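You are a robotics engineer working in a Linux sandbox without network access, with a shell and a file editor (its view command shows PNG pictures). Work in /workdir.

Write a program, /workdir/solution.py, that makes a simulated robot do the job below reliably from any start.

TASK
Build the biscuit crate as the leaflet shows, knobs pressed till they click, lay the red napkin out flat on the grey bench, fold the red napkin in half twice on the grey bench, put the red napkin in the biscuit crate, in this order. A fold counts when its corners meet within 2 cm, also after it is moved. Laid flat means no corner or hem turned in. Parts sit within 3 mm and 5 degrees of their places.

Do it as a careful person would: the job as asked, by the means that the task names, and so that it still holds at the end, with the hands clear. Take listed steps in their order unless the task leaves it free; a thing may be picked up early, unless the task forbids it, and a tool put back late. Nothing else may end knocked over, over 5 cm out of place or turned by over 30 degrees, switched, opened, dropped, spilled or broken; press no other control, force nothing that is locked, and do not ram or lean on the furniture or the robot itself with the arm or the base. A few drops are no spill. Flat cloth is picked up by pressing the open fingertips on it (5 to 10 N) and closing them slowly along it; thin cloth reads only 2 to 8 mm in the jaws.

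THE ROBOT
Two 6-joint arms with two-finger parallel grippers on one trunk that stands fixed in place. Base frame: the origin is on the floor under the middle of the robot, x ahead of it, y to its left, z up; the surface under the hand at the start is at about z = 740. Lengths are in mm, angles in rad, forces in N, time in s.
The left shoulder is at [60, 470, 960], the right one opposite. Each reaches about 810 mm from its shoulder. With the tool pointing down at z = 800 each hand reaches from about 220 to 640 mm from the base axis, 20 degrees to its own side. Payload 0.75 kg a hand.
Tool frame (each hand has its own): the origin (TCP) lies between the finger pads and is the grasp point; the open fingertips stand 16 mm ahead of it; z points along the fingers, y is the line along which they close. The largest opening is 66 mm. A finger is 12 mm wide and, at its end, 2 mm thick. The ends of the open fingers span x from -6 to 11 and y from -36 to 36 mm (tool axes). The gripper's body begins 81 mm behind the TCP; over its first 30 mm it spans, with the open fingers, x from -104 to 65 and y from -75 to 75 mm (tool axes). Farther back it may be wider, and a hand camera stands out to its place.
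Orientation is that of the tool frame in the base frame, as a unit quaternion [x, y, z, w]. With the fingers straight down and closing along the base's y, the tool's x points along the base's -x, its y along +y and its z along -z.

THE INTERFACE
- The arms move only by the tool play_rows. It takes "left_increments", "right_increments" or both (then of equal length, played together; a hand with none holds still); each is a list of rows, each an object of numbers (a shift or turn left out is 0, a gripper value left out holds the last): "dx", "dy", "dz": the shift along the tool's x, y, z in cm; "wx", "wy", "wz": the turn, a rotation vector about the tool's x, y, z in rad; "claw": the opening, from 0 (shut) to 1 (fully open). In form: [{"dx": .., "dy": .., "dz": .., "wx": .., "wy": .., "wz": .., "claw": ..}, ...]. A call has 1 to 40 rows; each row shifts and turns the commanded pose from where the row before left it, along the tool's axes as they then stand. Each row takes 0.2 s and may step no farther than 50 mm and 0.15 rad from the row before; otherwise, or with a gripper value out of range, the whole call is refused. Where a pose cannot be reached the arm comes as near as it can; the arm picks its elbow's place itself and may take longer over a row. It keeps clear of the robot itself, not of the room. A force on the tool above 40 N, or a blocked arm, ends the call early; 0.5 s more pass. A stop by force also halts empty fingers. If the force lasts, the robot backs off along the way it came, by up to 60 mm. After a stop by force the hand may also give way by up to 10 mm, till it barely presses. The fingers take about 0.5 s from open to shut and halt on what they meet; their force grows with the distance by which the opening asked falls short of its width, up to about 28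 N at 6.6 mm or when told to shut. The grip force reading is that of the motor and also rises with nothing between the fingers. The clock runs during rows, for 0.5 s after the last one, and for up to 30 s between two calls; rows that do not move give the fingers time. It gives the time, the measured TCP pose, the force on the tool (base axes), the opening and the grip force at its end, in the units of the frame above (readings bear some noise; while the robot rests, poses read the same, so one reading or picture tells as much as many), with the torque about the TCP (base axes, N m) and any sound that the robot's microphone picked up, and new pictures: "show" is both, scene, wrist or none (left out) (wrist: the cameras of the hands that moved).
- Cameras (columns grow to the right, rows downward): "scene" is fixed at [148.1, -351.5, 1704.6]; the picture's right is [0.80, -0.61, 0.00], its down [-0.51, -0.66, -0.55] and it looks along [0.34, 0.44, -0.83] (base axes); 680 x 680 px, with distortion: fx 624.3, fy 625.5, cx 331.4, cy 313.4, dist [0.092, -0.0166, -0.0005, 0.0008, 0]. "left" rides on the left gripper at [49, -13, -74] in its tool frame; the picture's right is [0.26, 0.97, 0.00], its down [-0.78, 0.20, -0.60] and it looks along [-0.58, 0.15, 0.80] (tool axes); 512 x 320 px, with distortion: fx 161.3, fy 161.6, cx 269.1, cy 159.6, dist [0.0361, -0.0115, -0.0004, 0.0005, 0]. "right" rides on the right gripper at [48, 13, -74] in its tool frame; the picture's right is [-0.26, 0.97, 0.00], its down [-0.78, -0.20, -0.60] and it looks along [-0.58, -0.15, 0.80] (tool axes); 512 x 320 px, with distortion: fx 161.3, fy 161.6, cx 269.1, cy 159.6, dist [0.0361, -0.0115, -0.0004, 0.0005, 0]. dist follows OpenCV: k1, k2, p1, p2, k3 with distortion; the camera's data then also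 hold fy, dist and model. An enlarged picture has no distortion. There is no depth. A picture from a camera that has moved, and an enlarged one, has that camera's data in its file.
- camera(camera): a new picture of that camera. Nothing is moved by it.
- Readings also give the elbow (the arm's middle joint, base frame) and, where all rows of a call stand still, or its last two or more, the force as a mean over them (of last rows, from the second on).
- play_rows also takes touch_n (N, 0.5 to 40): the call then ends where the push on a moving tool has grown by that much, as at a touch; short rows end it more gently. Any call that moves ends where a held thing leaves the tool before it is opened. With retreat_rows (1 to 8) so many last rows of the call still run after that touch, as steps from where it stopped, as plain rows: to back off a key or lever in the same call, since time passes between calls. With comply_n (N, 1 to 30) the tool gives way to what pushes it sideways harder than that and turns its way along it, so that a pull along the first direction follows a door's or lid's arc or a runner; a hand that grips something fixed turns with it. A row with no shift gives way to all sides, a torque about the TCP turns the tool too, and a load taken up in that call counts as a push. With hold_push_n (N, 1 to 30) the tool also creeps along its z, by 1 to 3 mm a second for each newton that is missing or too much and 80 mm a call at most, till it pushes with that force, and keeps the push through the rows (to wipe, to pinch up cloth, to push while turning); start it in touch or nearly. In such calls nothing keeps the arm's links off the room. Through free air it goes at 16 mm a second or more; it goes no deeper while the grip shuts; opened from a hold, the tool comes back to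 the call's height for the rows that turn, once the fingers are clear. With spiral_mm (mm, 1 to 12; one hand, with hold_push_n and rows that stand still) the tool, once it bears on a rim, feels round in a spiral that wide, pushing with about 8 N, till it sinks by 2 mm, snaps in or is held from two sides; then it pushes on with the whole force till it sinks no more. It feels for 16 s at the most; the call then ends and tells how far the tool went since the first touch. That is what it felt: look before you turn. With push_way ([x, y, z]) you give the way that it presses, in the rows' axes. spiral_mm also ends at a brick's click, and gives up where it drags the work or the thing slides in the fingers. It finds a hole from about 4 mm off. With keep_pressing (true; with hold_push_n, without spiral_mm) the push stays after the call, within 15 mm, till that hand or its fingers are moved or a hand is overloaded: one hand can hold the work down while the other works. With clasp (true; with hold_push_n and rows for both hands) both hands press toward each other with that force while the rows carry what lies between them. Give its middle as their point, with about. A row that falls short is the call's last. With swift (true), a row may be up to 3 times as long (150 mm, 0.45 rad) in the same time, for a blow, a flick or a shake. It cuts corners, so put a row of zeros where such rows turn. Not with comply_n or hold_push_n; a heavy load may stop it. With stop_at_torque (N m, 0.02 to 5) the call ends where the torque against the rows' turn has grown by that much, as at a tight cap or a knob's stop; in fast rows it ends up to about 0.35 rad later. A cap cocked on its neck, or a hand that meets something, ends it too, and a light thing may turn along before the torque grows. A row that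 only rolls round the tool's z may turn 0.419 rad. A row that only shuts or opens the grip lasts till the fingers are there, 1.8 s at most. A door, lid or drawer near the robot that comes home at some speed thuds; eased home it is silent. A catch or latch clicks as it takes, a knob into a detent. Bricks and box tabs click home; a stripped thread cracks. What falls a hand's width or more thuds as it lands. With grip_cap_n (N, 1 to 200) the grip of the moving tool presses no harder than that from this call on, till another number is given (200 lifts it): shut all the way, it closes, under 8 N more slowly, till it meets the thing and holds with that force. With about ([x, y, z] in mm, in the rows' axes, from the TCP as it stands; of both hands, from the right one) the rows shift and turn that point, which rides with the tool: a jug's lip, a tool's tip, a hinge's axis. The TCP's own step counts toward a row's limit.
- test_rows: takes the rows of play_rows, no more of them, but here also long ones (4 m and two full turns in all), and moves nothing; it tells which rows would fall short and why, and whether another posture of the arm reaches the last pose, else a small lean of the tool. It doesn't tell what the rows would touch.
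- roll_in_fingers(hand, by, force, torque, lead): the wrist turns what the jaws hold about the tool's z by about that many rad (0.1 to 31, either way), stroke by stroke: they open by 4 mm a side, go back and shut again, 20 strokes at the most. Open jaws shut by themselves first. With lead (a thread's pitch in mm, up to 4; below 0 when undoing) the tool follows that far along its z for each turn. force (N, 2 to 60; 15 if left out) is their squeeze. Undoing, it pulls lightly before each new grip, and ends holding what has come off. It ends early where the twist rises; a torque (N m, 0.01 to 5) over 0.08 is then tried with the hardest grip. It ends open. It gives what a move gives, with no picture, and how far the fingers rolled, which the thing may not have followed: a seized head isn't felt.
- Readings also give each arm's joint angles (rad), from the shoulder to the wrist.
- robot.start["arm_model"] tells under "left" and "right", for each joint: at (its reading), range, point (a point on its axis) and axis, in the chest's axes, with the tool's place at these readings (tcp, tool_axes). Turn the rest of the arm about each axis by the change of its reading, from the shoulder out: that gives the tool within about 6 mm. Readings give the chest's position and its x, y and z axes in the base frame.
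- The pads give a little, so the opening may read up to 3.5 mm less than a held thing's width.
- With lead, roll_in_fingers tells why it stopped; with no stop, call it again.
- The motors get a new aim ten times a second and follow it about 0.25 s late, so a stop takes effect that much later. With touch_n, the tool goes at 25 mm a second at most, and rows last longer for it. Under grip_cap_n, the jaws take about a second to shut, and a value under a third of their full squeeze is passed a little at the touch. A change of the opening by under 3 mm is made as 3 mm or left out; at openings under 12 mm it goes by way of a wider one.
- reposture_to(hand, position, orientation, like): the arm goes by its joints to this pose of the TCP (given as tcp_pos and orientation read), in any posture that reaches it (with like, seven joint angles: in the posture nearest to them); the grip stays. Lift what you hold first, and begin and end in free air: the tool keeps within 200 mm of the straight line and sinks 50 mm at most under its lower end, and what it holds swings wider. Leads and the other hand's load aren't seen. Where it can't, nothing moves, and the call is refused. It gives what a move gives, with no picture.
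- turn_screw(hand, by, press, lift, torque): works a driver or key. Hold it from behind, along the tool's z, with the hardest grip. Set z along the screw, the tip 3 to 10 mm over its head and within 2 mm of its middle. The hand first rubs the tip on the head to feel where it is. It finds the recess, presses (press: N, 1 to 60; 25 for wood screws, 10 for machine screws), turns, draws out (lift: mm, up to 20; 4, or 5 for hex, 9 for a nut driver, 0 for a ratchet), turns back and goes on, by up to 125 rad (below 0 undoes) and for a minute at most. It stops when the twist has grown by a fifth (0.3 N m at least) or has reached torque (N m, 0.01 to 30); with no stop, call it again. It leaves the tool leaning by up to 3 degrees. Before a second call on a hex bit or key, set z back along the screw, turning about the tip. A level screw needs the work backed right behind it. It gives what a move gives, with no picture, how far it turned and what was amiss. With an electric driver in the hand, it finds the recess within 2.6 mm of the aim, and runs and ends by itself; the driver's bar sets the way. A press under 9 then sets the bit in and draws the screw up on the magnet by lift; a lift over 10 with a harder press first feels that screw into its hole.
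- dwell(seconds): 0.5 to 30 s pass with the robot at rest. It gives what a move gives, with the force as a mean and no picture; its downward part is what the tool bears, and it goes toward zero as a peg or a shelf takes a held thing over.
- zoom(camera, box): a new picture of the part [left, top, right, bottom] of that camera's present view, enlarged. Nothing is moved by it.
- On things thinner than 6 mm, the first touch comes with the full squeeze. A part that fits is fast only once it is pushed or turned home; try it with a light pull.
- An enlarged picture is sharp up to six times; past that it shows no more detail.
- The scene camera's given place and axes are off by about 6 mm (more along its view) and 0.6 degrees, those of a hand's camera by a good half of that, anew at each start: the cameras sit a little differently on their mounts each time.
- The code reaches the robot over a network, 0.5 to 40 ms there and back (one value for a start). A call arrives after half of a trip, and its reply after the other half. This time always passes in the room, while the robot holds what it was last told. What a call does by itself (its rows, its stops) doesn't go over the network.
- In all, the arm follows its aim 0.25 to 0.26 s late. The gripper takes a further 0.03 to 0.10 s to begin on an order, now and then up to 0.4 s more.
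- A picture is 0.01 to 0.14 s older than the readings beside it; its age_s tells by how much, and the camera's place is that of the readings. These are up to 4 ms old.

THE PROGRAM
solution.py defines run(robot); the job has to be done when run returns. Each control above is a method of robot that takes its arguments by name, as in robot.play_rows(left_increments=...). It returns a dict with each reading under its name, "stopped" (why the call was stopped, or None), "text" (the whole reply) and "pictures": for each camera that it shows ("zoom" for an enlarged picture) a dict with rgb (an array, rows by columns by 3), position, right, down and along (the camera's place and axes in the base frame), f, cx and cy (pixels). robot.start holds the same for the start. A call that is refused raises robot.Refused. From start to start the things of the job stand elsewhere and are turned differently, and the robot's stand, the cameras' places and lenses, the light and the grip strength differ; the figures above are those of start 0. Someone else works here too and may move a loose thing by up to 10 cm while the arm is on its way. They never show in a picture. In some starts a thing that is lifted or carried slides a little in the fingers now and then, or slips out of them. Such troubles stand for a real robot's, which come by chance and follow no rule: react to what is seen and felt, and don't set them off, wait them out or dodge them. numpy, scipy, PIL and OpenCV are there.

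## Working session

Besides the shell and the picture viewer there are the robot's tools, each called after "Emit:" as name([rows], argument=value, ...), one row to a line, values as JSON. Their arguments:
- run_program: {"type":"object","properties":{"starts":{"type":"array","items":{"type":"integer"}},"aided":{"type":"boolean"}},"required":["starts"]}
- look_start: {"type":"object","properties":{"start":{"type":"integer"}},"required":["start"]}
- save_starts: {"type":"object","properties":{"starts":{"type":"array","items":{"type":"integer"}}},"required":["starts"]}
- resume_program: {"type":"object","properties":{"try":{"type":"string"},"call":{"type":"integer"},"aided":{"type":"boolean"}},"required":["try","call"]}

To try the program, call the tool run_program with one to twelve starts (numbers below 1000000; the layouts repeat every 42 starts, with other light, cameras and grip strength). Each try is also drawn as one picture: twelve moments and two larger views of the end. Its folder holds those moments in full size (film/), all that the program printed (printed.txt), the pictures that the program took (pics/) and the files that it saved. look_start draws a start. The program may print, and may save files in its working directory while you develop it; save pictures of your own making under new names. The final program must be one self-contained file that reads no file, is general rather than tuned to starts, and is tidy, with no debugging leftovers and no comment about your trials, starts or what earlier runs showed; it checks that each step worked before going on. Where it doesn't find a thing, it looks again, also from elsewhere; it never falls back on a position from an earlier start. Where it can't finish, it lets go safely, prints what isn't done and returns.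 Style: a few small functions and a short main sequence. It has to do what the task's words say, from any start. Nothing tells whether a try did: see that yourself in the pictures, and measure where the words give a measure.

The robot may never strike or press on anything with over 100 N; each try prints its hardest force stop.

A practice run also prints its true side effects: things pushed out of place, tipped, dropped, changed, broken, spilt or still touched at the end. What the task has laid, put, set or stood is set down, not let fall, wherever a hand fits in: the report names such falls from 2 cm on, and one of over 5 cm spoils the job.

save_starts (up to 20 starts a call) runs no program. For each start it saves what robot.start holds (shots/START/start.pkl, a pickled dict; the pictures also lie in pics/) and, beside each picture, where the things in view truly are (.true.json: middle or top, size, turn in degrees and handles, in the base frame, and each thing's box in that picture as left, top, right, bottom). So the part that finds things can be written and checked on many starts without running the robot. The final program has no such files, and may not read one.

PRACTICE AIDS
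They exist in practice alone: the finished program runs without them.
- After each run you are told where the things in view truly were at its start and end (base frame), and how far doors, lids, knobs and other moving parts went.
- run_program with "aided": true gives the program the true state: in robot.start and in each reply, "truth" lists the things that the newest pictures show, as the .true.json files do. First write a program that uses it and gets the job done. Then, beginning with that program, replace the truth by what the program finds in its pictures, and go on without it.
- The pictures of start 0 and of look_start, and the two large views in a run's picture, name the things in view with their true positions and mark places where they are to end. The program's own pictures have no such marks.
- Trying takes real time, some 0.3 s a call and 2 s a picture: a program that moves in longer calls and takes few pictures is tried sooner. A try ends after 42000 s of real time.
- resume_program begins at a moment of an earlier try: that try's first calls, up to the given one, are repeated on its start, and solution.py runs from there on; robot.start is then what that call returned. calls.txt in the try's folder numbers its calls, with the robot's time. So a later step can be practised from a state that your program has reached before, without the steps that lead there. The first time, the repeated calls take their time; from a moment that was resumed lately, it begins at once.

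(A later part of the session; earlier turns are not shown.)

```bash
cd /workdir && cat lib/l_napkin.py lib/m_hold.py lib/n_flat.py
```

```text
# ---------------------------------------------------------------- seeing the napkin

SIDE, CHECK, STRIPE = 327.0, 38.5, 12.0  # the napkin's side, and the pitch and width of its pale stripes
DOT = 1.5                                # mm to a pixel of the map
MAP = np.stack(np.meshgrid(np.arange(190, 730, DOT), np.arange(-700, 380, DOT), [BENCH + 1]), -1)[:, :, 0]


def weave(u, v):
    """The dye at a point, measured from the napkin's white corner: 0 is white or off the napkin, 1 is red."""
    inside = (np.minimum(u, v) > 0) & (np.maximum(u, v) < SIDE)
    return np.float32(inside * (0.5 * (u % CHECK > STRIPE) + 0.5 * (v % CHECK > STRIPE)))


def disc(radius):
    return cv2.getStructuringElement(cv2.MORPH_ELLIPSE, (2 * int(radius / DOT) + 1,) * 2)


def sample(chart, points):
    """The values of a map at a sheet of points."""
    return cv2.remap(np.float32(chart), np.float32((points[..., :2] - MAP[0, 0, :2]) / DOT), None, cv2.INTER_LINEAR)


def patch(T, half):
    """A square sheet of points round the origin of T, one for each pixel."""
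    span = np.arange(-int(half / DOT), int(half / DOT) + 1) * DOT
    return apply(T, np.stack(np.meshgrid(span, span, [0]), -1)[:, :, 0])


def unlike(dye, free, pattern, weights):
    """For each place of a pattern on a map, how much they differ where the view is free, and how much of the view is free."""
    over = lambda chart, kernel: cv2.filter2D(np.float32(chart), -1, np.float32(kernel), borderType=cv2.BORDER_CONSTANT)
    seen = np.maximum(over(free, weights), 1e-3)
    squares = over(free * dye ** 2, weights) - 2 * over(free * dye, weights * pattern) + over(free, weights * pattern ** 2)
    return np.sqrt(np.maximum(squares, 0) / seen), seen / weights.sum()


class Look:
    """The bench as it would look from straight above: its dye, where the view is free, and where the napkin is."""

    def __init__(self, cell, picture, eye):
        at = np.float32(picture.project(MAP, eye) - 0.5)
        flat = lambda image: cv2.remap(np.float32(image), at, None, cv2.INTER_LINEAR)
        hidden = (paint(cell.things, lambda p: picture.project(p, eye), eye, tuple(picture.size)) >= 0) | (picture.likeness("robot") > 0.5)
        self.free = flat(~ndimage.binary_dilation(ndimage.binary_opening(hidden, iterations=2), iterations=3)) > 0.99
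        self.dye = flat(picture.likeness("pink") + picture.likeness("red")) * self.free / 2
        cloth = (self.dye > 0.25) & (cv2.dilate(np.uint8(self.dye > 0.75), disc(14)) > 0)
        labels = ndimage.label(cv2.morphologyEx(np.uint8(cloth), cv2.MORPH_CLOSE, disc(9)))[0]
        self.mask = ndimage.binary_fill_holes(labels == 1 + np.argmax(np.bincount(labels.ravel(), minlength=2)[1:]))
        self.points = MAP[self.mask]
        self.area = len(self.points) * DOT ** 2
        self.picture, self.eye = picture, eye

    def outline(self):
        pixels = max(cv2.findContours(np.uint8(self.mask), cv2.RETR_EXTERNAL, cv2.CHAIN_APPROX_NONE)[0], key=len)[:, 0]
        return ndimage.gaussian_filter1d(MAP[pixels[:, 1], pixels[:, 0]], 2, axis=0, mode="wrap")

    def corners(self):
        """The napkin's own corners that lie open on the bench, the clearest first: how unlike the pattern each is,
        its pose (x and y along its hems), and its number in the round of four."""
        window = ndimage.find_objects(cv2.dilate(np.uint8(self.mask), disc(45)))[0]
        trials = []
        for number, angle in itertools.product(range(4), range(0, 360, 4)):
            local = patch(frame(R=turn(Z, -angle)), 58)
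            depth = local[..., :2].min(-1)
            weights = (depth > -13) * ramp(np.linalg.norm(local, axis=-1), 58, 30)
            uv = (local - [SIDE / 2, SIDE / 2, 0]) @ turn(Z, 90 * number).T + SIDE / 2
            pattern = cv2.GaussianBlur(weave(uv[..., 0], uv[..., 1]), (0, 0), 1.2)
            differs, seen = unlike(self.dye[window], self.free[window], pattern, weights)
            trials.append(np.where(seen > 0.85, differs, 1))
        least, which = np.min(trials, axis=0), np.argmin(trials, axis=0)
        best = (least < 0.2) & (least == ndimage.minimum_filter(least, int(60 / DOT)))
        found = [(float(d), frame(p, turn(Z, 4 * (k % 90))), k // 90) for d, p, k in zip(least[best], MAP[window][best], which[best])]
        return sorted(found, key=lambda corner: corner[0])

    def squares(self):
        """The middles of the whole red squares."""
        _, _, stats, middles = cv2.connectedComponentsWithStats(np.uint8(self.mask & (self.dye > 0.75)), connectivity=4)
        share = stats[:, 4] * (DOT / (CHECK - STRIPE)) ** 2
        return MAP[0, 0, :2] + DOT * middles[(share > 0.55) & (share < 1.45)]

    def edge(self, point, inward):
        """Where the napkin begins along a line through a point; None if it does not begin near there."""
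        steps = np.arange(-36, 37.0)
        line_up = apply(frame(point, turn(Z, inward)), np.stack(np.meshgrid(steps, np.arange(-13, 14), [0]), -1)[:, :, 0])
        cloth = (2 * (sample(self.dye, line_up).mean(0) > 0.2) - 1) * (sample(self.free, line_up).mean(0) > 0.5)
        at = np.argmin(np.cumsum(cloth))
        if 8 <= at < len(steps) - 9 and cloth[at - 8:at].mean() < -0.5 < 0.5 < cloth[at + 1:at + 9].mean():
            return point + (steps[at] + 0.5) * level(inward)

    def box(self):
        """The four corners of the napkin as it lies: near right, far right, far left, near left."""
        points = np.c_[cv2.boxPoints(cv2.minAreaRect(np.float32(self.points[:, :2]))), [BENCH + 1] * 4]
        points = points[[np.argmax(points @ level(wrap(heading(points[1] - points[0]), 90) + a)) for a in (-135, -45, 45, 135)]]
        corners = points.copy()
        for i, side in itertools.product(range(4), (-1, 1)):
            along, across = (unit(points[(i + k) % 4] - points[i]) for k in (side, -side))
            found = self.edge(points[i] + 30 * along + 8 * across, heading(across))
            corners[i] += 0 if found is None else (found - points[i]) @ across * across
        return corners


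def grid_of(places):
    """Numbers the middles of red squares by row and column, from 0. Also gives the grid's two steps."""
    steps = (places[:, None] - places).reshape(-1, 2) @ [1, 1j]
    axes = turn(Z, np.degrees(np.angle((steps[np.abs(np.abs(steps) - CHECK) < 5] ** 4).sum())) / 4)[:2, :2]
    checks = places @ axes / CHECK
    numbers = np.round(checks - np.angle(np.exp(2j * np.pi * checks).sum(0)) / (2 * np.pi))
    return numbers - numbers.min(0), CHECK * axes.T


def lies_flat(look):
    """Whether all the napkin's squares are to be seen, in their rows, and no corner or hem is missing round them."""
    places = look.squares()
    log('   squares', len(places), 'area', look.area / SIDE ** 2)
    if len(places) != 64:
        return False
    numbers, steps = grid_of(places)
    bends = places - numbers @ steps
    uv = np.stack(np.meshgrid(*[np.arange(-9, SIDE + 9, DOT)] * 2, indexing="ij"), -1)
    pattern, seen = weave(uv[..., 0], uv[..., 1]), []
    for flips in itertools.product((0, 1), repeat=2):
        checks = (uv - (CHECK + STRIPE) / 2) / CHECK
        checks = np.where(flips, 7 - checks, checks)
        weights = np.exp(-2.5 * np.linalg.norm(checks[..., None, :] - numbers, axis=-1))
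        seen.append(sample(look.dye, checks @ steps + weights @ bends / weights.sum(-1, keepdims=True)))
    dye = min(seen, key=lambda chart: np.abs(chart - pattern).mean())
    missing = cv2.distanceTransform(np.uint8((dye < 0.15) & (cv2.blur(pattern, (3, 3)) > 0.2)), cv2.DIST_L2, 5).max() * DOT
    log('   flat: ripple', float(np.ptp(bends, axis=0).max()), 'missing', float(missing), numbers.max(0))
    return numbers.max() == 7 and np.ptp(bends, axis=0).max() < 20 and missing < 6.5


def look_with(cell, arm, middle, half):
    """A look at a square of the bench with a hand's camera, or with the scene camera."""
    picture, eye = cell.views([np.r_[middle[:2], BENCH] + block([-half, half], [-half, half], [0])], [arm] if arm else [], not arm)[0]
    look = Look(cell, picture, eye.T)
    draw_look(look, middle, half)
    return look


def look_down(cell, arms=None, middle=(460, -100), half=360):
    """Takes the hands out of the way and looks at the napkin with the scene camera."""
    park(*(cell.arms if arms is None else arms))
    return look_with(cell, None, np.array(middle, float), half)


# ---------------------------------------------------------------- holding the napkin
# A stance is a tool pose as six numbers that can be blended: the place of the fingertips,
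# the hand's lean (a level rotation vector) and its turn about the upright (degrees).

TIPS = frame([3.75, 0, TIP])             # the middle of the fingers' ends, in the tool's frame
HOVER = BENCH + 115
DEPTH = 30.0                             # how much of the napkin's edge a hand takes


def posed(stance):
    return frame(stance[:3], rotation([*stance[3:5], 0]) @ pointing_down(stance[5])) @ inv(TIPS)


def within_roll(arm, point, yaw, limit=180):
    """The turn about the upright as the wrist has to reach it, with the hand at a point."""
    waist = heading(point - arm.shoulder)
    return waist + np.clip(wrap(yaw - waist), -limit, limit)


def stance_of(arm):
    axes, point = arm.goal[:3, :3], (arm.goal @ TIPS)[:3, 3]
    lean = unit(np.cross(-Z, axes[:, 2])) * np.arccos(np.clip(-axes[2, 2], -1, 1))
    return np.r_[point, lean[:2], within_roll(arm, point, heading(-rotation(-lean) @ axes[:, 0]))]


def moved(arm, by):
    return stance_of(arm) + np.r_[by, 0, 0, 0]


def eased(arm, stance):
    """The stance with the hand leaning back toward its shoulder as far as the arm needs."""
    def effort(tilt):
        q = arm.posture(posed(stance + tilt * back))
        return np.inf if q is None else strain(q) + 3 * tilt ** 2
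    back = np.r_[0, 0, 0, np.cross(level(heading(stance[:3] - arm.shoulder)), Z)]
    return stance + min(np.arange(0, 1.4, 0.06), key=effort) * back


def holding(arm, point, inward, lean=(0, 0)):
    """A stance with the fingertips at a point and the inner finger toward a heading."""
    return eased(arm, np.r_[point, lean, within_roll(arm, np.array(point), inward - 90 * arm.inner, 160)])


def glide(routes, step=14.0, rest=1, width=None, **options):
    """Takes one or both hands through their stances, in step with each other."""
    paths = {arm: [stance_of(arm)] for arm in routes}
    for stops in zip(*routes.values()):
        changes = [np.abs(stop - path[-1]) for stop, path in zip(stops, paths.values())]
        count = 1 + int(max(max(np.linalg.norm(d[:3]) / step, np.hypot(*d[3:5]) / 0.08, d[5] / 6) for d in changes))
        for stop, path in zip(stops, paths.values()):
            path += list(np.linspace(path[-1], stop, count + 1)[1:])
    return play({arm: [posed(s) for s in path[1:] + path[-1:] * rest] for arm, path in paths.items()}, width, **options)


def bear(arms, force):
    """Has the fingertips, which rest on something, press on it with this force."""
    aims = {}
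    for arm in arms:
        start, arm.goal = arm.aim, shifted(arm.goal, (arm.pose[2, 3] - arm.goal[2, 3]) * Z)
        arm.aims([arm.goal], False)
        step = gap(start, arm.leaning(-force * Z))
        aims[arm] = [nudged(start, k * step) for k in (0, 0.25, 0.5, 0.75, 1, 1)]
    send({arm: [arm.goal] for arm in arms}, aims)


def touch_down(stances, width, force):
    glide({arm: [stance + [0, 0, 12, 0, 0, 0]] for arm, stance in stances.items()}, width=width)
    for arm in stances:
        arm.settle()
    glide({arm: [stance - [0, 0, 5, 0, 0, 0]] for arm, stance in stances.items()}, step=3)
    bear(stances, force)


def lift_off(arms, height, width=None):
    for arm in arms:
        arm.trim = np.zeros(6)
    play({arm: [shifted(arm.goal, k ** 1.6 * height * Z) for k in np.linspace(0.2, 1, 6)] for arm in arms}, width)


def footing(cell, arm, spot, inward, opening, inners=(1, -1), leans=np.arange(-0.72, 0.73, 0.08)):
    """The easiest way to set both fingertips on the bench round a spot, in line with a heading:
    its cost, the stance, and which finger is ahead."""
    hand, room_over, ways = hand_points(opening), cell.room_over, [(np.inf, None, 0)]
    for inner, lean in itertools.product(inners, leans):
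        stance = np.r_[spot[:2], BENCH + 2 + 5 * abs(lean), lean * level(inward)[:2], within_roll(arm, spot, inward - 90 * inner)]
        cost = 4 * lean ** 2 + column(arm, posed(stance), HOVER)[0]
        if cost < ways[-1][0] and room_over(apply(posed(stance), hand[hand[:, 2] < -5])) > 8:
            ways.append((cost, stance, inner))
    return ways[-1]


def shut_along(ways, opening):
    """Shuts the fingers of each hand while the hand goes along a heading, so that the finger ahead stays where it is."""
    shut = np.array([0.25, 0.5, 0.75, 1, 1, 1, 1])
    paths = {arm: [shifted(arm.goal, k * opening / 2 * level(way)) for k in shut] for arm, way in ways.items()}
    if not play(paths, np.where(opening * (1 - shut) < 14, 0, opening * (1 - shut)), False, grip_cap_n=40):
        play({arm: [arm.goal] * 2 for arm in ways}, 0, False)


def scoop(cell, hems, depth=DEPTH, inners=None, leans=None):
    """Takes the napkin by a place on its edge for each hand (given with the heading into the cloth): one finger pins it,
    the other slides in from the bench and pushes the edge up against the first. Unless all hands hold, all let go."""
    def plan(arm, point, inners):
        inward = hems[arm][1]
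        cost, stance, arm.inner = footing(cell, arm, point + (depth / 2 - 7) * level(inward), inward, depth + 16, inners, *([[leans[arm]]] if leans else []))
        log('  plan', arm.side, cost, stance, arm.inner)
        if stance is None:
            raise Failed(f"the napkin is out of the {arm.side} arm's reach")
        return stance

    stances = {arm: plan(arm, hems[arm][0], [inners[arm]] if inners else (1, -1)) for arm in hems}
    for arm, stance in stances.items():
        swing_over(arm, posed(stance), HOVER)
    glide({arm: [stance + [0, 0, 55, 0, 0, 0]] for arm, stance in stances.items()}, 20, 2, OPENING)
    edges = {arm: look_with(cell, arm, hem[0], 60).edge(*hem) for arm, hem in hems.items()}
    log('  edges', *hems.values(), *edges.values())
    if all(edge is not None for edge in edges.values()):
        touch_down({arm: plan(arm, edge, [arm.inner]) for arm, edge in edges.items()}, depth + 16, 3)
        peek(hems, 'press')
        shut_along({arm: inward for arm, (_, inward) in hems.items()}, depth + 16)
        w = [arm.width for arm in hems]
        lift_off(hems, 16, 0)
        log('  SCOOPED', depth, w, [arm.width for arm in hems]); peek(hems, 'up')
        if all(arm.width > 1 for arm in hems):
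            return True
        let_go(*hems)
    back_off(hems)
    return False


def has_cloth(arms):
    return all(arm.width > 0.5 for arm in arms)


def back_off(arms):
    glide({arm: [eased(arm, moved(arm, max(HOVER - 15 - stance_of(arm)[2], 0) * Z))] for arm in arms}, 20, 0)


def let_go(*arms, height=9):
    """Lowers what the hands hold to the bench, and opens them away from the cloth."""
    glide({arm: [moved(arm, (BENCH + height - stance_of(arm)[2]) * Z)] for arm in arms}, 8)
    outward = {arm: -arm.inner * level(stance_of(arm)[5] + 90) for arm in arms}
    glide({arm: [eased(arm, moved(arm, 12 * outward[arm]))] for arm in arms}, 4, 2, 40)
    glide({arm: [eased(arm, moved(arm, 30 * outward[arm] + 15 * Z))] for arm in arms}, 8, 0)
    back_off(arms)


def slide(cell, arm, spot, by):
    """Sets the shut fingertips on a spot of the napkin and draws it over the bench."""
    _, stance, arm.inner = footing(cell, arm, spot, heading(spot - arm.shoulder) + 90, 0)
    swing_over(arm, posed(stance), HOVER)
    touch_down({arm: stance + [0, 0, 2, 0, 0, 0]}, 0, 1.5)
    glide({arm: [moved(arm, by)]}, 4)
    lift_off([arm], HOVER - BENCH - 15)


# ---------------------------------------------------------------- laying the napkin flat

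BRINK, NEAR_HEM = 252.0, 278.0             # the bench begins before the one; the napkin is laid behind the other
INSET = 26.0                             # a corner is held this far along its hem
SPAN = SIDE - INSET - DEPTH - 6          # how far apart the hands are when they hold two corners of one hem


def side_of(arm):
    return 1 if arm.side == "left" else -1


def by_corner(T, along=INSET):
    """The places on a corner's two hems where it can be taken, each with the heading into the cloth."""
    return [(apply(T, along * hem), heading(T[:3, :3] @ inward)) for hem, inward in ((X, Y), (Y, X))]


def hardship(cell, arm, hem):
    return footing(cell, arm, hem[0] + (DEPTH / 2 - 7) * level(hem[1]), hem[1], DEPTH + 16)[0] + 10 * (hem[0][0] - 16 * level(hem[1])[0] < BRINK)


def take_best(cell, offers):
    """Of offers (cost, arm, place on the napkin's edge), takes the one that is easiest. Gives the arm, or None."""
    rated = [(cost + hardship(cell, arm, hem) + cell.chance.uniform(0, 0.7), arm, hem) for cost, arm, hem in offers]
    cost, arm, hem = min(rated, key=lambda offer: offer[0], default=(np.inf, None, None))
    log('take best', cost, arm and arm.side, hem)
    return arm if cost < 9 and scoop(cell, {arm: hem}, DEPTH + cell.chance.uniform(0, 8)) else None


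def edge_offers(look, arms):
    """Places all round the napkin's outline, the outermost the cheapest."""
    outline, middle = look.outline(), look.points.mean(0)
    far = np.linalg.norm(outline - middle, axis=1)
    picks = np.flatnonzero(far == ndimage.maximum_filter1d(far, 25, mode="wrap"))
    inward = lambda p: heading(look.points[np.linalg.norm(look.points - p, axis=1) < 45].mean(0) - p)
    return [(5 - 3 * far[i] / far.max(), arm, (outline[i], inward(outline[i]))) for i in np.union1d(picks, np.arange(0, len(far), 60)) for arm in arms]


def corner_offers(corners, arms):
    return [(40 * max(differs - 0.13, 0), arm, hem) for differs, T, _ in corners for hem in by_corner(T) for arm in arms]


def hang(arm):
    """Lifts the napkin till it hangs free from one hand."""
    now = stance_of(arm)
    inward = now[5] + 90 * arm.inner
    glide({arm: [holding(arm, [min(now[0], 590), now[1], z], inward) for z in (BENCH + 200, BENCH + 445)]}, 22)


def trail(arm, start, end):
    """Lowers the hanging napkin at one place and draws it out toward another, so that its lowest corner lies open behind."""
    start, end = np.r_[start, BENCH], np.r_[end, BENCH]
    inward, now = heading(start - end), stance_of(arm)
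    over = holding(arm, start + 445 * Z, inward)
    glide({arm: [holding(arm, [now[0], max(now[1], min(start[1], -190)), now[2]], now[5] + 90 * arm.inner), over]}, 22, 4)
    glide({arm: [holding(arm, start + k * (end - start) + up * Z, inward) for k, up in ((0, 400), (0.13, 360), (1, 120))]})


def straight_run(look, T, hem):
    """How far a corner's hem runs straight along the napkin's outline."""
    outline = apply(inv(T), look.outline())
    along = outline[np.abs(outline @ (X + Y - hem)) < 7] @ hem
    along = np.sort(np.r_[20, along[along > 20], np.inf])
    return along[np.argmax(np.diff(along) > 14)]


def both_at(hands, x, up, inward, half=SPAN / 2, toe=0):
    """Stances for two hands side by side, the cloth leaving them toward a heading."""
    return {arm: holding(arm, [x, side_of(arm) * half, BENCH + up], inward - side_of(arm) * toe * np.cos(np.radians(inward))) for arm in hands}


def carry(stops, **options):
    return glide({arm: [stop[arm] for stop in stops] for arm in stops[0]}, **options)


def lift_both(cell):
    glide({arm: [eased(arm, moved(arm, max(BENCH + 110 - stance_of(arm)[2], 0) * Z))] for arm in cell.arms}, rest=0)


def lay_out(cell, toe):
    """Hangs the napkin from the two corners that the hands hold, and brushes it down onto the bench toward the robot."""
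    at = lambda *stops: [both_at(cell.arms, x, up, 0, toe=toe) for x, up in stops]
    lift_both(cell)
    carry(at((480, 330), (640, 320)), step=24, rest=4)
    nap(cell.robot, 'hang2')
    carry(at((635, 285), (555, 255), (465, 205), (375, 115), (325, 50), (NEAR_HEM + DEPTH, 14)), step=12)
    let_go(*cell.arms)


def next_corner(cell, holder):
    """With one corner in a hand, gets a neighbouring one into the other. The opposite corner trails behind; held beside that one,
    the napkin hangs with one of its other corners lowest, and laid down, it shows that corner."""
    other, side = next(arm for arm in cell.arms if arm is not holder), side_of(holder)
    park(other)
    hang(holder)
    trail(holder, (345, -115 * side), (560, 200 * side))
    nap(cell.robot, 'kite')
    for _ in range(3):
        look = look_down(cell, [other])
        tails = [T for _, T, _ in look.corners() if np.linalg.norm(T[:3, 3] - stance_of(holder)[:3]) > 340]
        runs = [(min(straight_run(look, T, hem) - 22, 110), T, k) for T in tails[:1] for k, hem in enumerate((X, Y))]
        log('runs', [r[0] for r in runs])
        offers = [((110 - run) / 20, other, by_corner(T, max(run, 55))[k]) for run, T, k in runs if run > 35]
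        if not has_cloth([holder]) or not offers:
            return False
        if take_best(cell, offers):
            break
    else:
        return False
    at = lambda *stops: [both_at(cell.arms, x, up, 180, 148, 50) for x, up in stops]
    lift_both(cell)
    carry(at((400, 290), (290, 275)), step=20, rest=3)
    carry(at((290, 225), (420, 130), (560, 30)))
    nap(cell.robot, 'tri')
    let_go(other)
    for _ in range(3):
        near = [corner for corner in look_down(cell, [other]).corners() if corner[1][0, 3] < 400]
        near = sorted(near, key=lambda corner: corner[1][0, 3])[:1]
        if not has_cloth([holder]) or not near:
            return False
        if take_best(cell, corner_offers(near, [other])):
            return True
    return False


def take_hem(cell, corners):
    """Takes two corners that lie open at the ends of one hem, one with each hand."""
    offers = []
    for (_, left, _), (_, right, _) in itertools.permutations(corners, 2):
        across = left[:3, 3] - right[:3, 3]
        if 270 < np.linalg.norm(across) < SIDE + 15 and across[1] > 0.65 * np.linalg.norm(across):
            hems = [max(by_corner(T), key=lambda hem: (hem[0] - T[:3, 3]) @ way) for T, way in ((left, -across), (right, across))]
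            if all(abs(level(inward) @ unit(across)) < 0.45 for _, inward in hems) and level(hems[0][1]) @ level(hems[1][1]) > 0:
                offers.append((sum(map(hardship, [cell] * 2, cell.arms, hems)) - level(hems[0][1])[0] + cell.chance.uniform(0, 1), hems))
    cost, hems = min(offers, key=lambda offer: offer[0], default=(np.inf, None))
    log('take hem', cost, hems)
    return None if cost > 12 else scoop(cell, dict(zip(cell.arms, hems)))


def lay_flat(cell):
    """Works on the napkin, however it lies, till it is flat."""
    for _ in range(14):
        look = look_down(cell)
        nap(cell.robot, 'round')
        if lies_flat(look):
            return look
        corners = look.corners()
        log('CORNERS', [(round(d, 2), T[:2, 3].round(), round(heading(T[:, 0])), n) for d, T, n in corners])
        taken = take_hem(cell, corners) if look.area > 0.56 * SIDE ** 2 else None
        if taken is None:
            holder = take_best(cell, corner_offers(corners, cell.arms) + edge_offers(look, cell.arms))
            if holder and next_corner(cell, holder):
                lay_out(cell, 45)
            elif holder:
                let_go(holder)
        elif taken:
            lay_out(cell, 0)
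    raise Failed("the napkin is not laid flat")
```

```bash
cd /workdir && cat exp/fp.py exp/f1.py exp/e9.py exp/g1.py exp/prelude.py
```

```text
def survey_cloth(cell, middle=(440, 0), half=260):
    return look_down(cell, None, middle, half)


def zoomed(cell, at, tag, half=200):
    pic = cell.scene.shoot(cell.scene.box_round(np.asarray(at) + block([-half, half], [-half, half], [0]), cell.scene_eye, 0))
    cv2.imwrite('p%04d_%s.jpg' % (CLOCK[1], tag), pic.rgb[..., ::-1])


def pinch(cell, spots, inward, opening, force, cap, inners, splay=0):
    stances = {}
    for arm, spot in spots.items():
        cost, stances[arm], arm.inner = footing(cell, arm, spot, inward, opening, [inners[arm]], [-side_of(arm) * splay])
        log('  plan', arm.side, cost, stances[arm], arm.inner)
        swing_over(arm, posed(stances[arm]), HOVER)
    glide({arm: [stance + [0, 0, 55, 0, 0, 0]] for arm, stance in stances.items()}, 20, 0, OPENING)
    touch_down(stances, opening, force)
    peek(spots, 'press')
    play({arm: [arm.goal] * 3 for arm in spots}, 0, False, grip_cap_n=cap)
    w = [arm.width for arm in spots]
    play({arm: [arm.goal] * 3 for arm in spots}, 0, False, grip_cap_n=40)
    w += [arm.width for arm in spots]
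    lift_off(spots, 16, 0)
    log('  PINCHED', opening, w, [arm.width for arm in spots]); peek(spots, 'up'); gaps(cell.robot, 'pinched')
    if all(arm.width > 1 for arm in spots):
        return True
    let_go(*spots)
    return False


def bar(cell, centre, inward, half, up, splay=0, pitch=0):
    return {arm: holding(arm, np.r_[centre[:2], BENCH + up] + side_of(arm) * half * level(inward + 90), inward,
                         (-side_of(arm) * splay * level(inward) + pitch * level(inward - 90))[:2]) for arm in cell.arms}


def fold_one(cell, look, offset):
    L, R = cell.arms
    C = look.box(); log('corners', C.ravel())
    n = unit(C[3] + C[2] - C[1] - C[0]); way = heading(n) - 90
    spots = {R: (C[0] + C[1]) / 2 + 24 * n + offset * level(way), L: (C[2] + C[3]) / 2 - 24 * n + offset * level(way)}
    if not pinch(cell, spots, way, 42, 3, 40, {L: 1, R: -1}): return False
    half = np.linalg.norm(spots[L] - spots[R]) / 2
    end = np.array([286 + 20, -45, 0])
    at = lambda *stops: [bar(cell, end + back * X, 0, half, up, 0, pitch) for back, up, pitch in stops]
    carry([bar(cell, C.mean(0), way, half, 120)] + at((200, 185, 0)), step=14, rest=4); gaps(cell.robot, 'hang')
    carry(at((200, 150, 0), (180, 130, 0), (130, 90, 0.2)), step=8); gaps(cell.robot, 'mid')
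    carry(at((90, 45, 0.25), (55, 16, 0.25)), step=8); gaps(cell.robot, 'laid')
    carry(at((30, 8, 0.25), (0, 8, 0.25)), step=6); gaps(cell.robot, 'dragged')
    let_go(L, R, height=8)
    return True


def fold_two(cell, look):
    L, R = cell.arms
    C = look.box(); log('corners', C.ravel())
    n = unit(C[1] + C[2] - C[3] - C[0]); way = heading(n) + 90
    spots = {L: (C[0] + C[3]) / 2 + 14 * n, R: (C[1] + C[2]) / 2 - 22 * n}
    if not pinch(cell, spots, way, 62, 2.5, 7, {L: -1, R: 1}, 0.12): return False
    half, middle = np.linalg.norm(spots[L] - spots[R]) / 2, (spots[L] + spots[R]) / 2
    end = np.array([middle[0], -125, 0])
    at = lambda *stops: [bar(cell, end + back * Y, 90, half, up, 0.12) for back, up in stops]
    carry([bar(cell, middle, way, half, 110, 0.12)] + at((180, 175)), step=14, rest=4); gaps(cell.robot, 'hang'); zoomed(cell, middle + 100 * Z, 'hang')
    carry(at((180, 140), (162, 120), (115, 82), (78, 42), (45, 17)), step=8); gaps(cell.robot, 'laid')
    carry(at((25, 12), (0, 12)), step=6); gaps(cell.robot, 'dragged'); peek([L, R], 'dragged')
    let_go(L, R, height=12)
    return True


def run(robot):
    robot = Spy(robot)
    cell = restore(robot, '/workdir/runs/039_start3/flat.pkl'); L, R = cell.arms
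    cell.room_over = relief(cell.things)
    for _ in range(3):
        look = survey_cloth(cell); gaps(robot, 'flat')
        if fold_one(cell, look, 6): break
    look = survey_cloth(cell); gaps(robot, 'fold1'); zoomed(cell, look.points.mean(0), 'fold1')
    checkpoint(cell, 'fold1')
    PEEK[0] = True
    done = fold_two(cell, look)
    look = survey_cloth(cell); gaps(robot, 'fold2'); zoomed(cell, look.points.mean(0), 'fold2', 120)
    checkpoint(cell, 'fold2')


def run(robot):
    robot = Spy(robot)
    cell = Cell(robot); L, R = cell.arms
    park(R); park(L)
    parts = survey(cell)
    calibrate(cell, L, cell.base); park(L); calibrate(cell, R, cell.base)
    try:
        watch_from(cell, -110)
        move_crate(cell, L, CRATE_AT)
        build_walls(cell, parts)
        checkpoint(cell, 'walls')
        fit_knobs(cell)
    except Failed as e:
        log('FAILED', e); print('FAILED', e); return
    park(L)
    checkpoint(cell, 'knobs')


def run(robot):
    robot = Spy(robot)
    cell = restore(robot, '/workdir/runs/020_start3/swapped.pkl'); L, R = cell.arms
    cell.room_over = relief(cell.things)
    lay_flat(cell); gaps(robot, 'flat')
    checkpoint(cell, 'flat')


def true_corners(robot, look, tag='', least=0.7):
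    t = nap(robot, tag)
    C = np.array(t['own_corners']) if t else np.zeros((0, 3))
    out = []
    for s, T in look.corners():
        d = np.linalg.norm(C - T[:3, 3], axis=1) if len(C) else [0]
        if s > least: log('    corner %.2f' % s, T[:2, 3], heading(T[:, 0]), 'true', int(np.argmin(d)), min(d))
        if min(d) < 22 and s > least: out.append((s, T, int(np.argmin(d))))
    return out


def take_corner(cell, arm, corner, opening=36, inset=26, spin=0, side=0, force=6):
    spot = corner @ frame([inset, side, 0], turn(Z, spin))
    pose = hover(cell, arm, spot, opening)
    return pinch(arm, pose, opening, force)


def push_base(cell, arm, to):
    T = cell.base.T
    p = apply(T, [0, 145, 0]); p[2] = BENCH + 3
    yaw = 90
    R = pointing_down(yaw, 32 if arm is cell.left else -32, -90)
    best = min((tips_at(p, R @ turn(Z, f)) for f in (0, 180)), key=lambda P: column(arm, P, 850)[0])
    swing_over(arm, best, 850)
    arm.move(best, width=66, step=10, rest=1)
    goal = shifted(best, np.r_[to, p[2]] - p)
    arm.move(goal, step=10, rest=1); arm.move(shifted(goal, 20 * Y)); arm.rise(870)


def prelude(robot):
    cell = Cell(robot); L, R = cell.arms
    park(R); park(L)
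    parts = survey(cell)
    calibrate(cell, L, cell.base); park(L); calibrate(cell, R, cell.base)
    target = np.array([440, -230, BENCH])
    eye_on(R, target)
    look = look_at(cell, [R], target)
    A = true_corners(robot, look, 'start')[0][1]
    for opening, inset in ((36, 26), (50, 40), (60, 50)):
        if take_corner(cell, R, A, opening, inset): break
        R.rise(850)
    carry({R: [tip_of(R) + 200 * Z, [560, -480, 1160], [620, -480, 1130], [620, -200, 765]]}); nap(robot, 'aside')
    let_go(R); carry({R: [[450, -380, 950]]}); nap(robot, 'aside')
    watch_from(cell, 150)
    hold = frame([-PITCH, -PITCH, 45], pointing_down(0))
    for _ in range(6):
        before = cell.base.T
        left = np.array([385, -385, BENCH]) - before[:3, 3]
        if np.linalg.norm(left) < 25: break
        step = left * min(1, 170 / np.linalg.norm(left))
        if before[0, 3] > 410: step = np.array([left[0], -40, 0])
        goal = frame(before[:3, 3] + step, turn(Z, -6))
        swing_over(R, before @ hold, 860)
        R.move(before @ hold, width=46, step=10, rest=1); R.grip(0, 4)
        R.play([T @ hold for T in line(R.goal @ inv(hold), goal, step=7)]); R.relax(); R.grip(46); R.rise(860)
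        cell.place_crate(frame((R.pose @ inv(hold))[:3, 3] * [1, 1, 0] + BENCH * Z, turn(Z, 0)))
        if cell.base.T[1, 3] < -150: park(L); watch_from(cell, -170)
        find_crate(cell); log('base', cell.base.T[:2, 3], heading(cell.base.T[:, 0]))
    return cell
```

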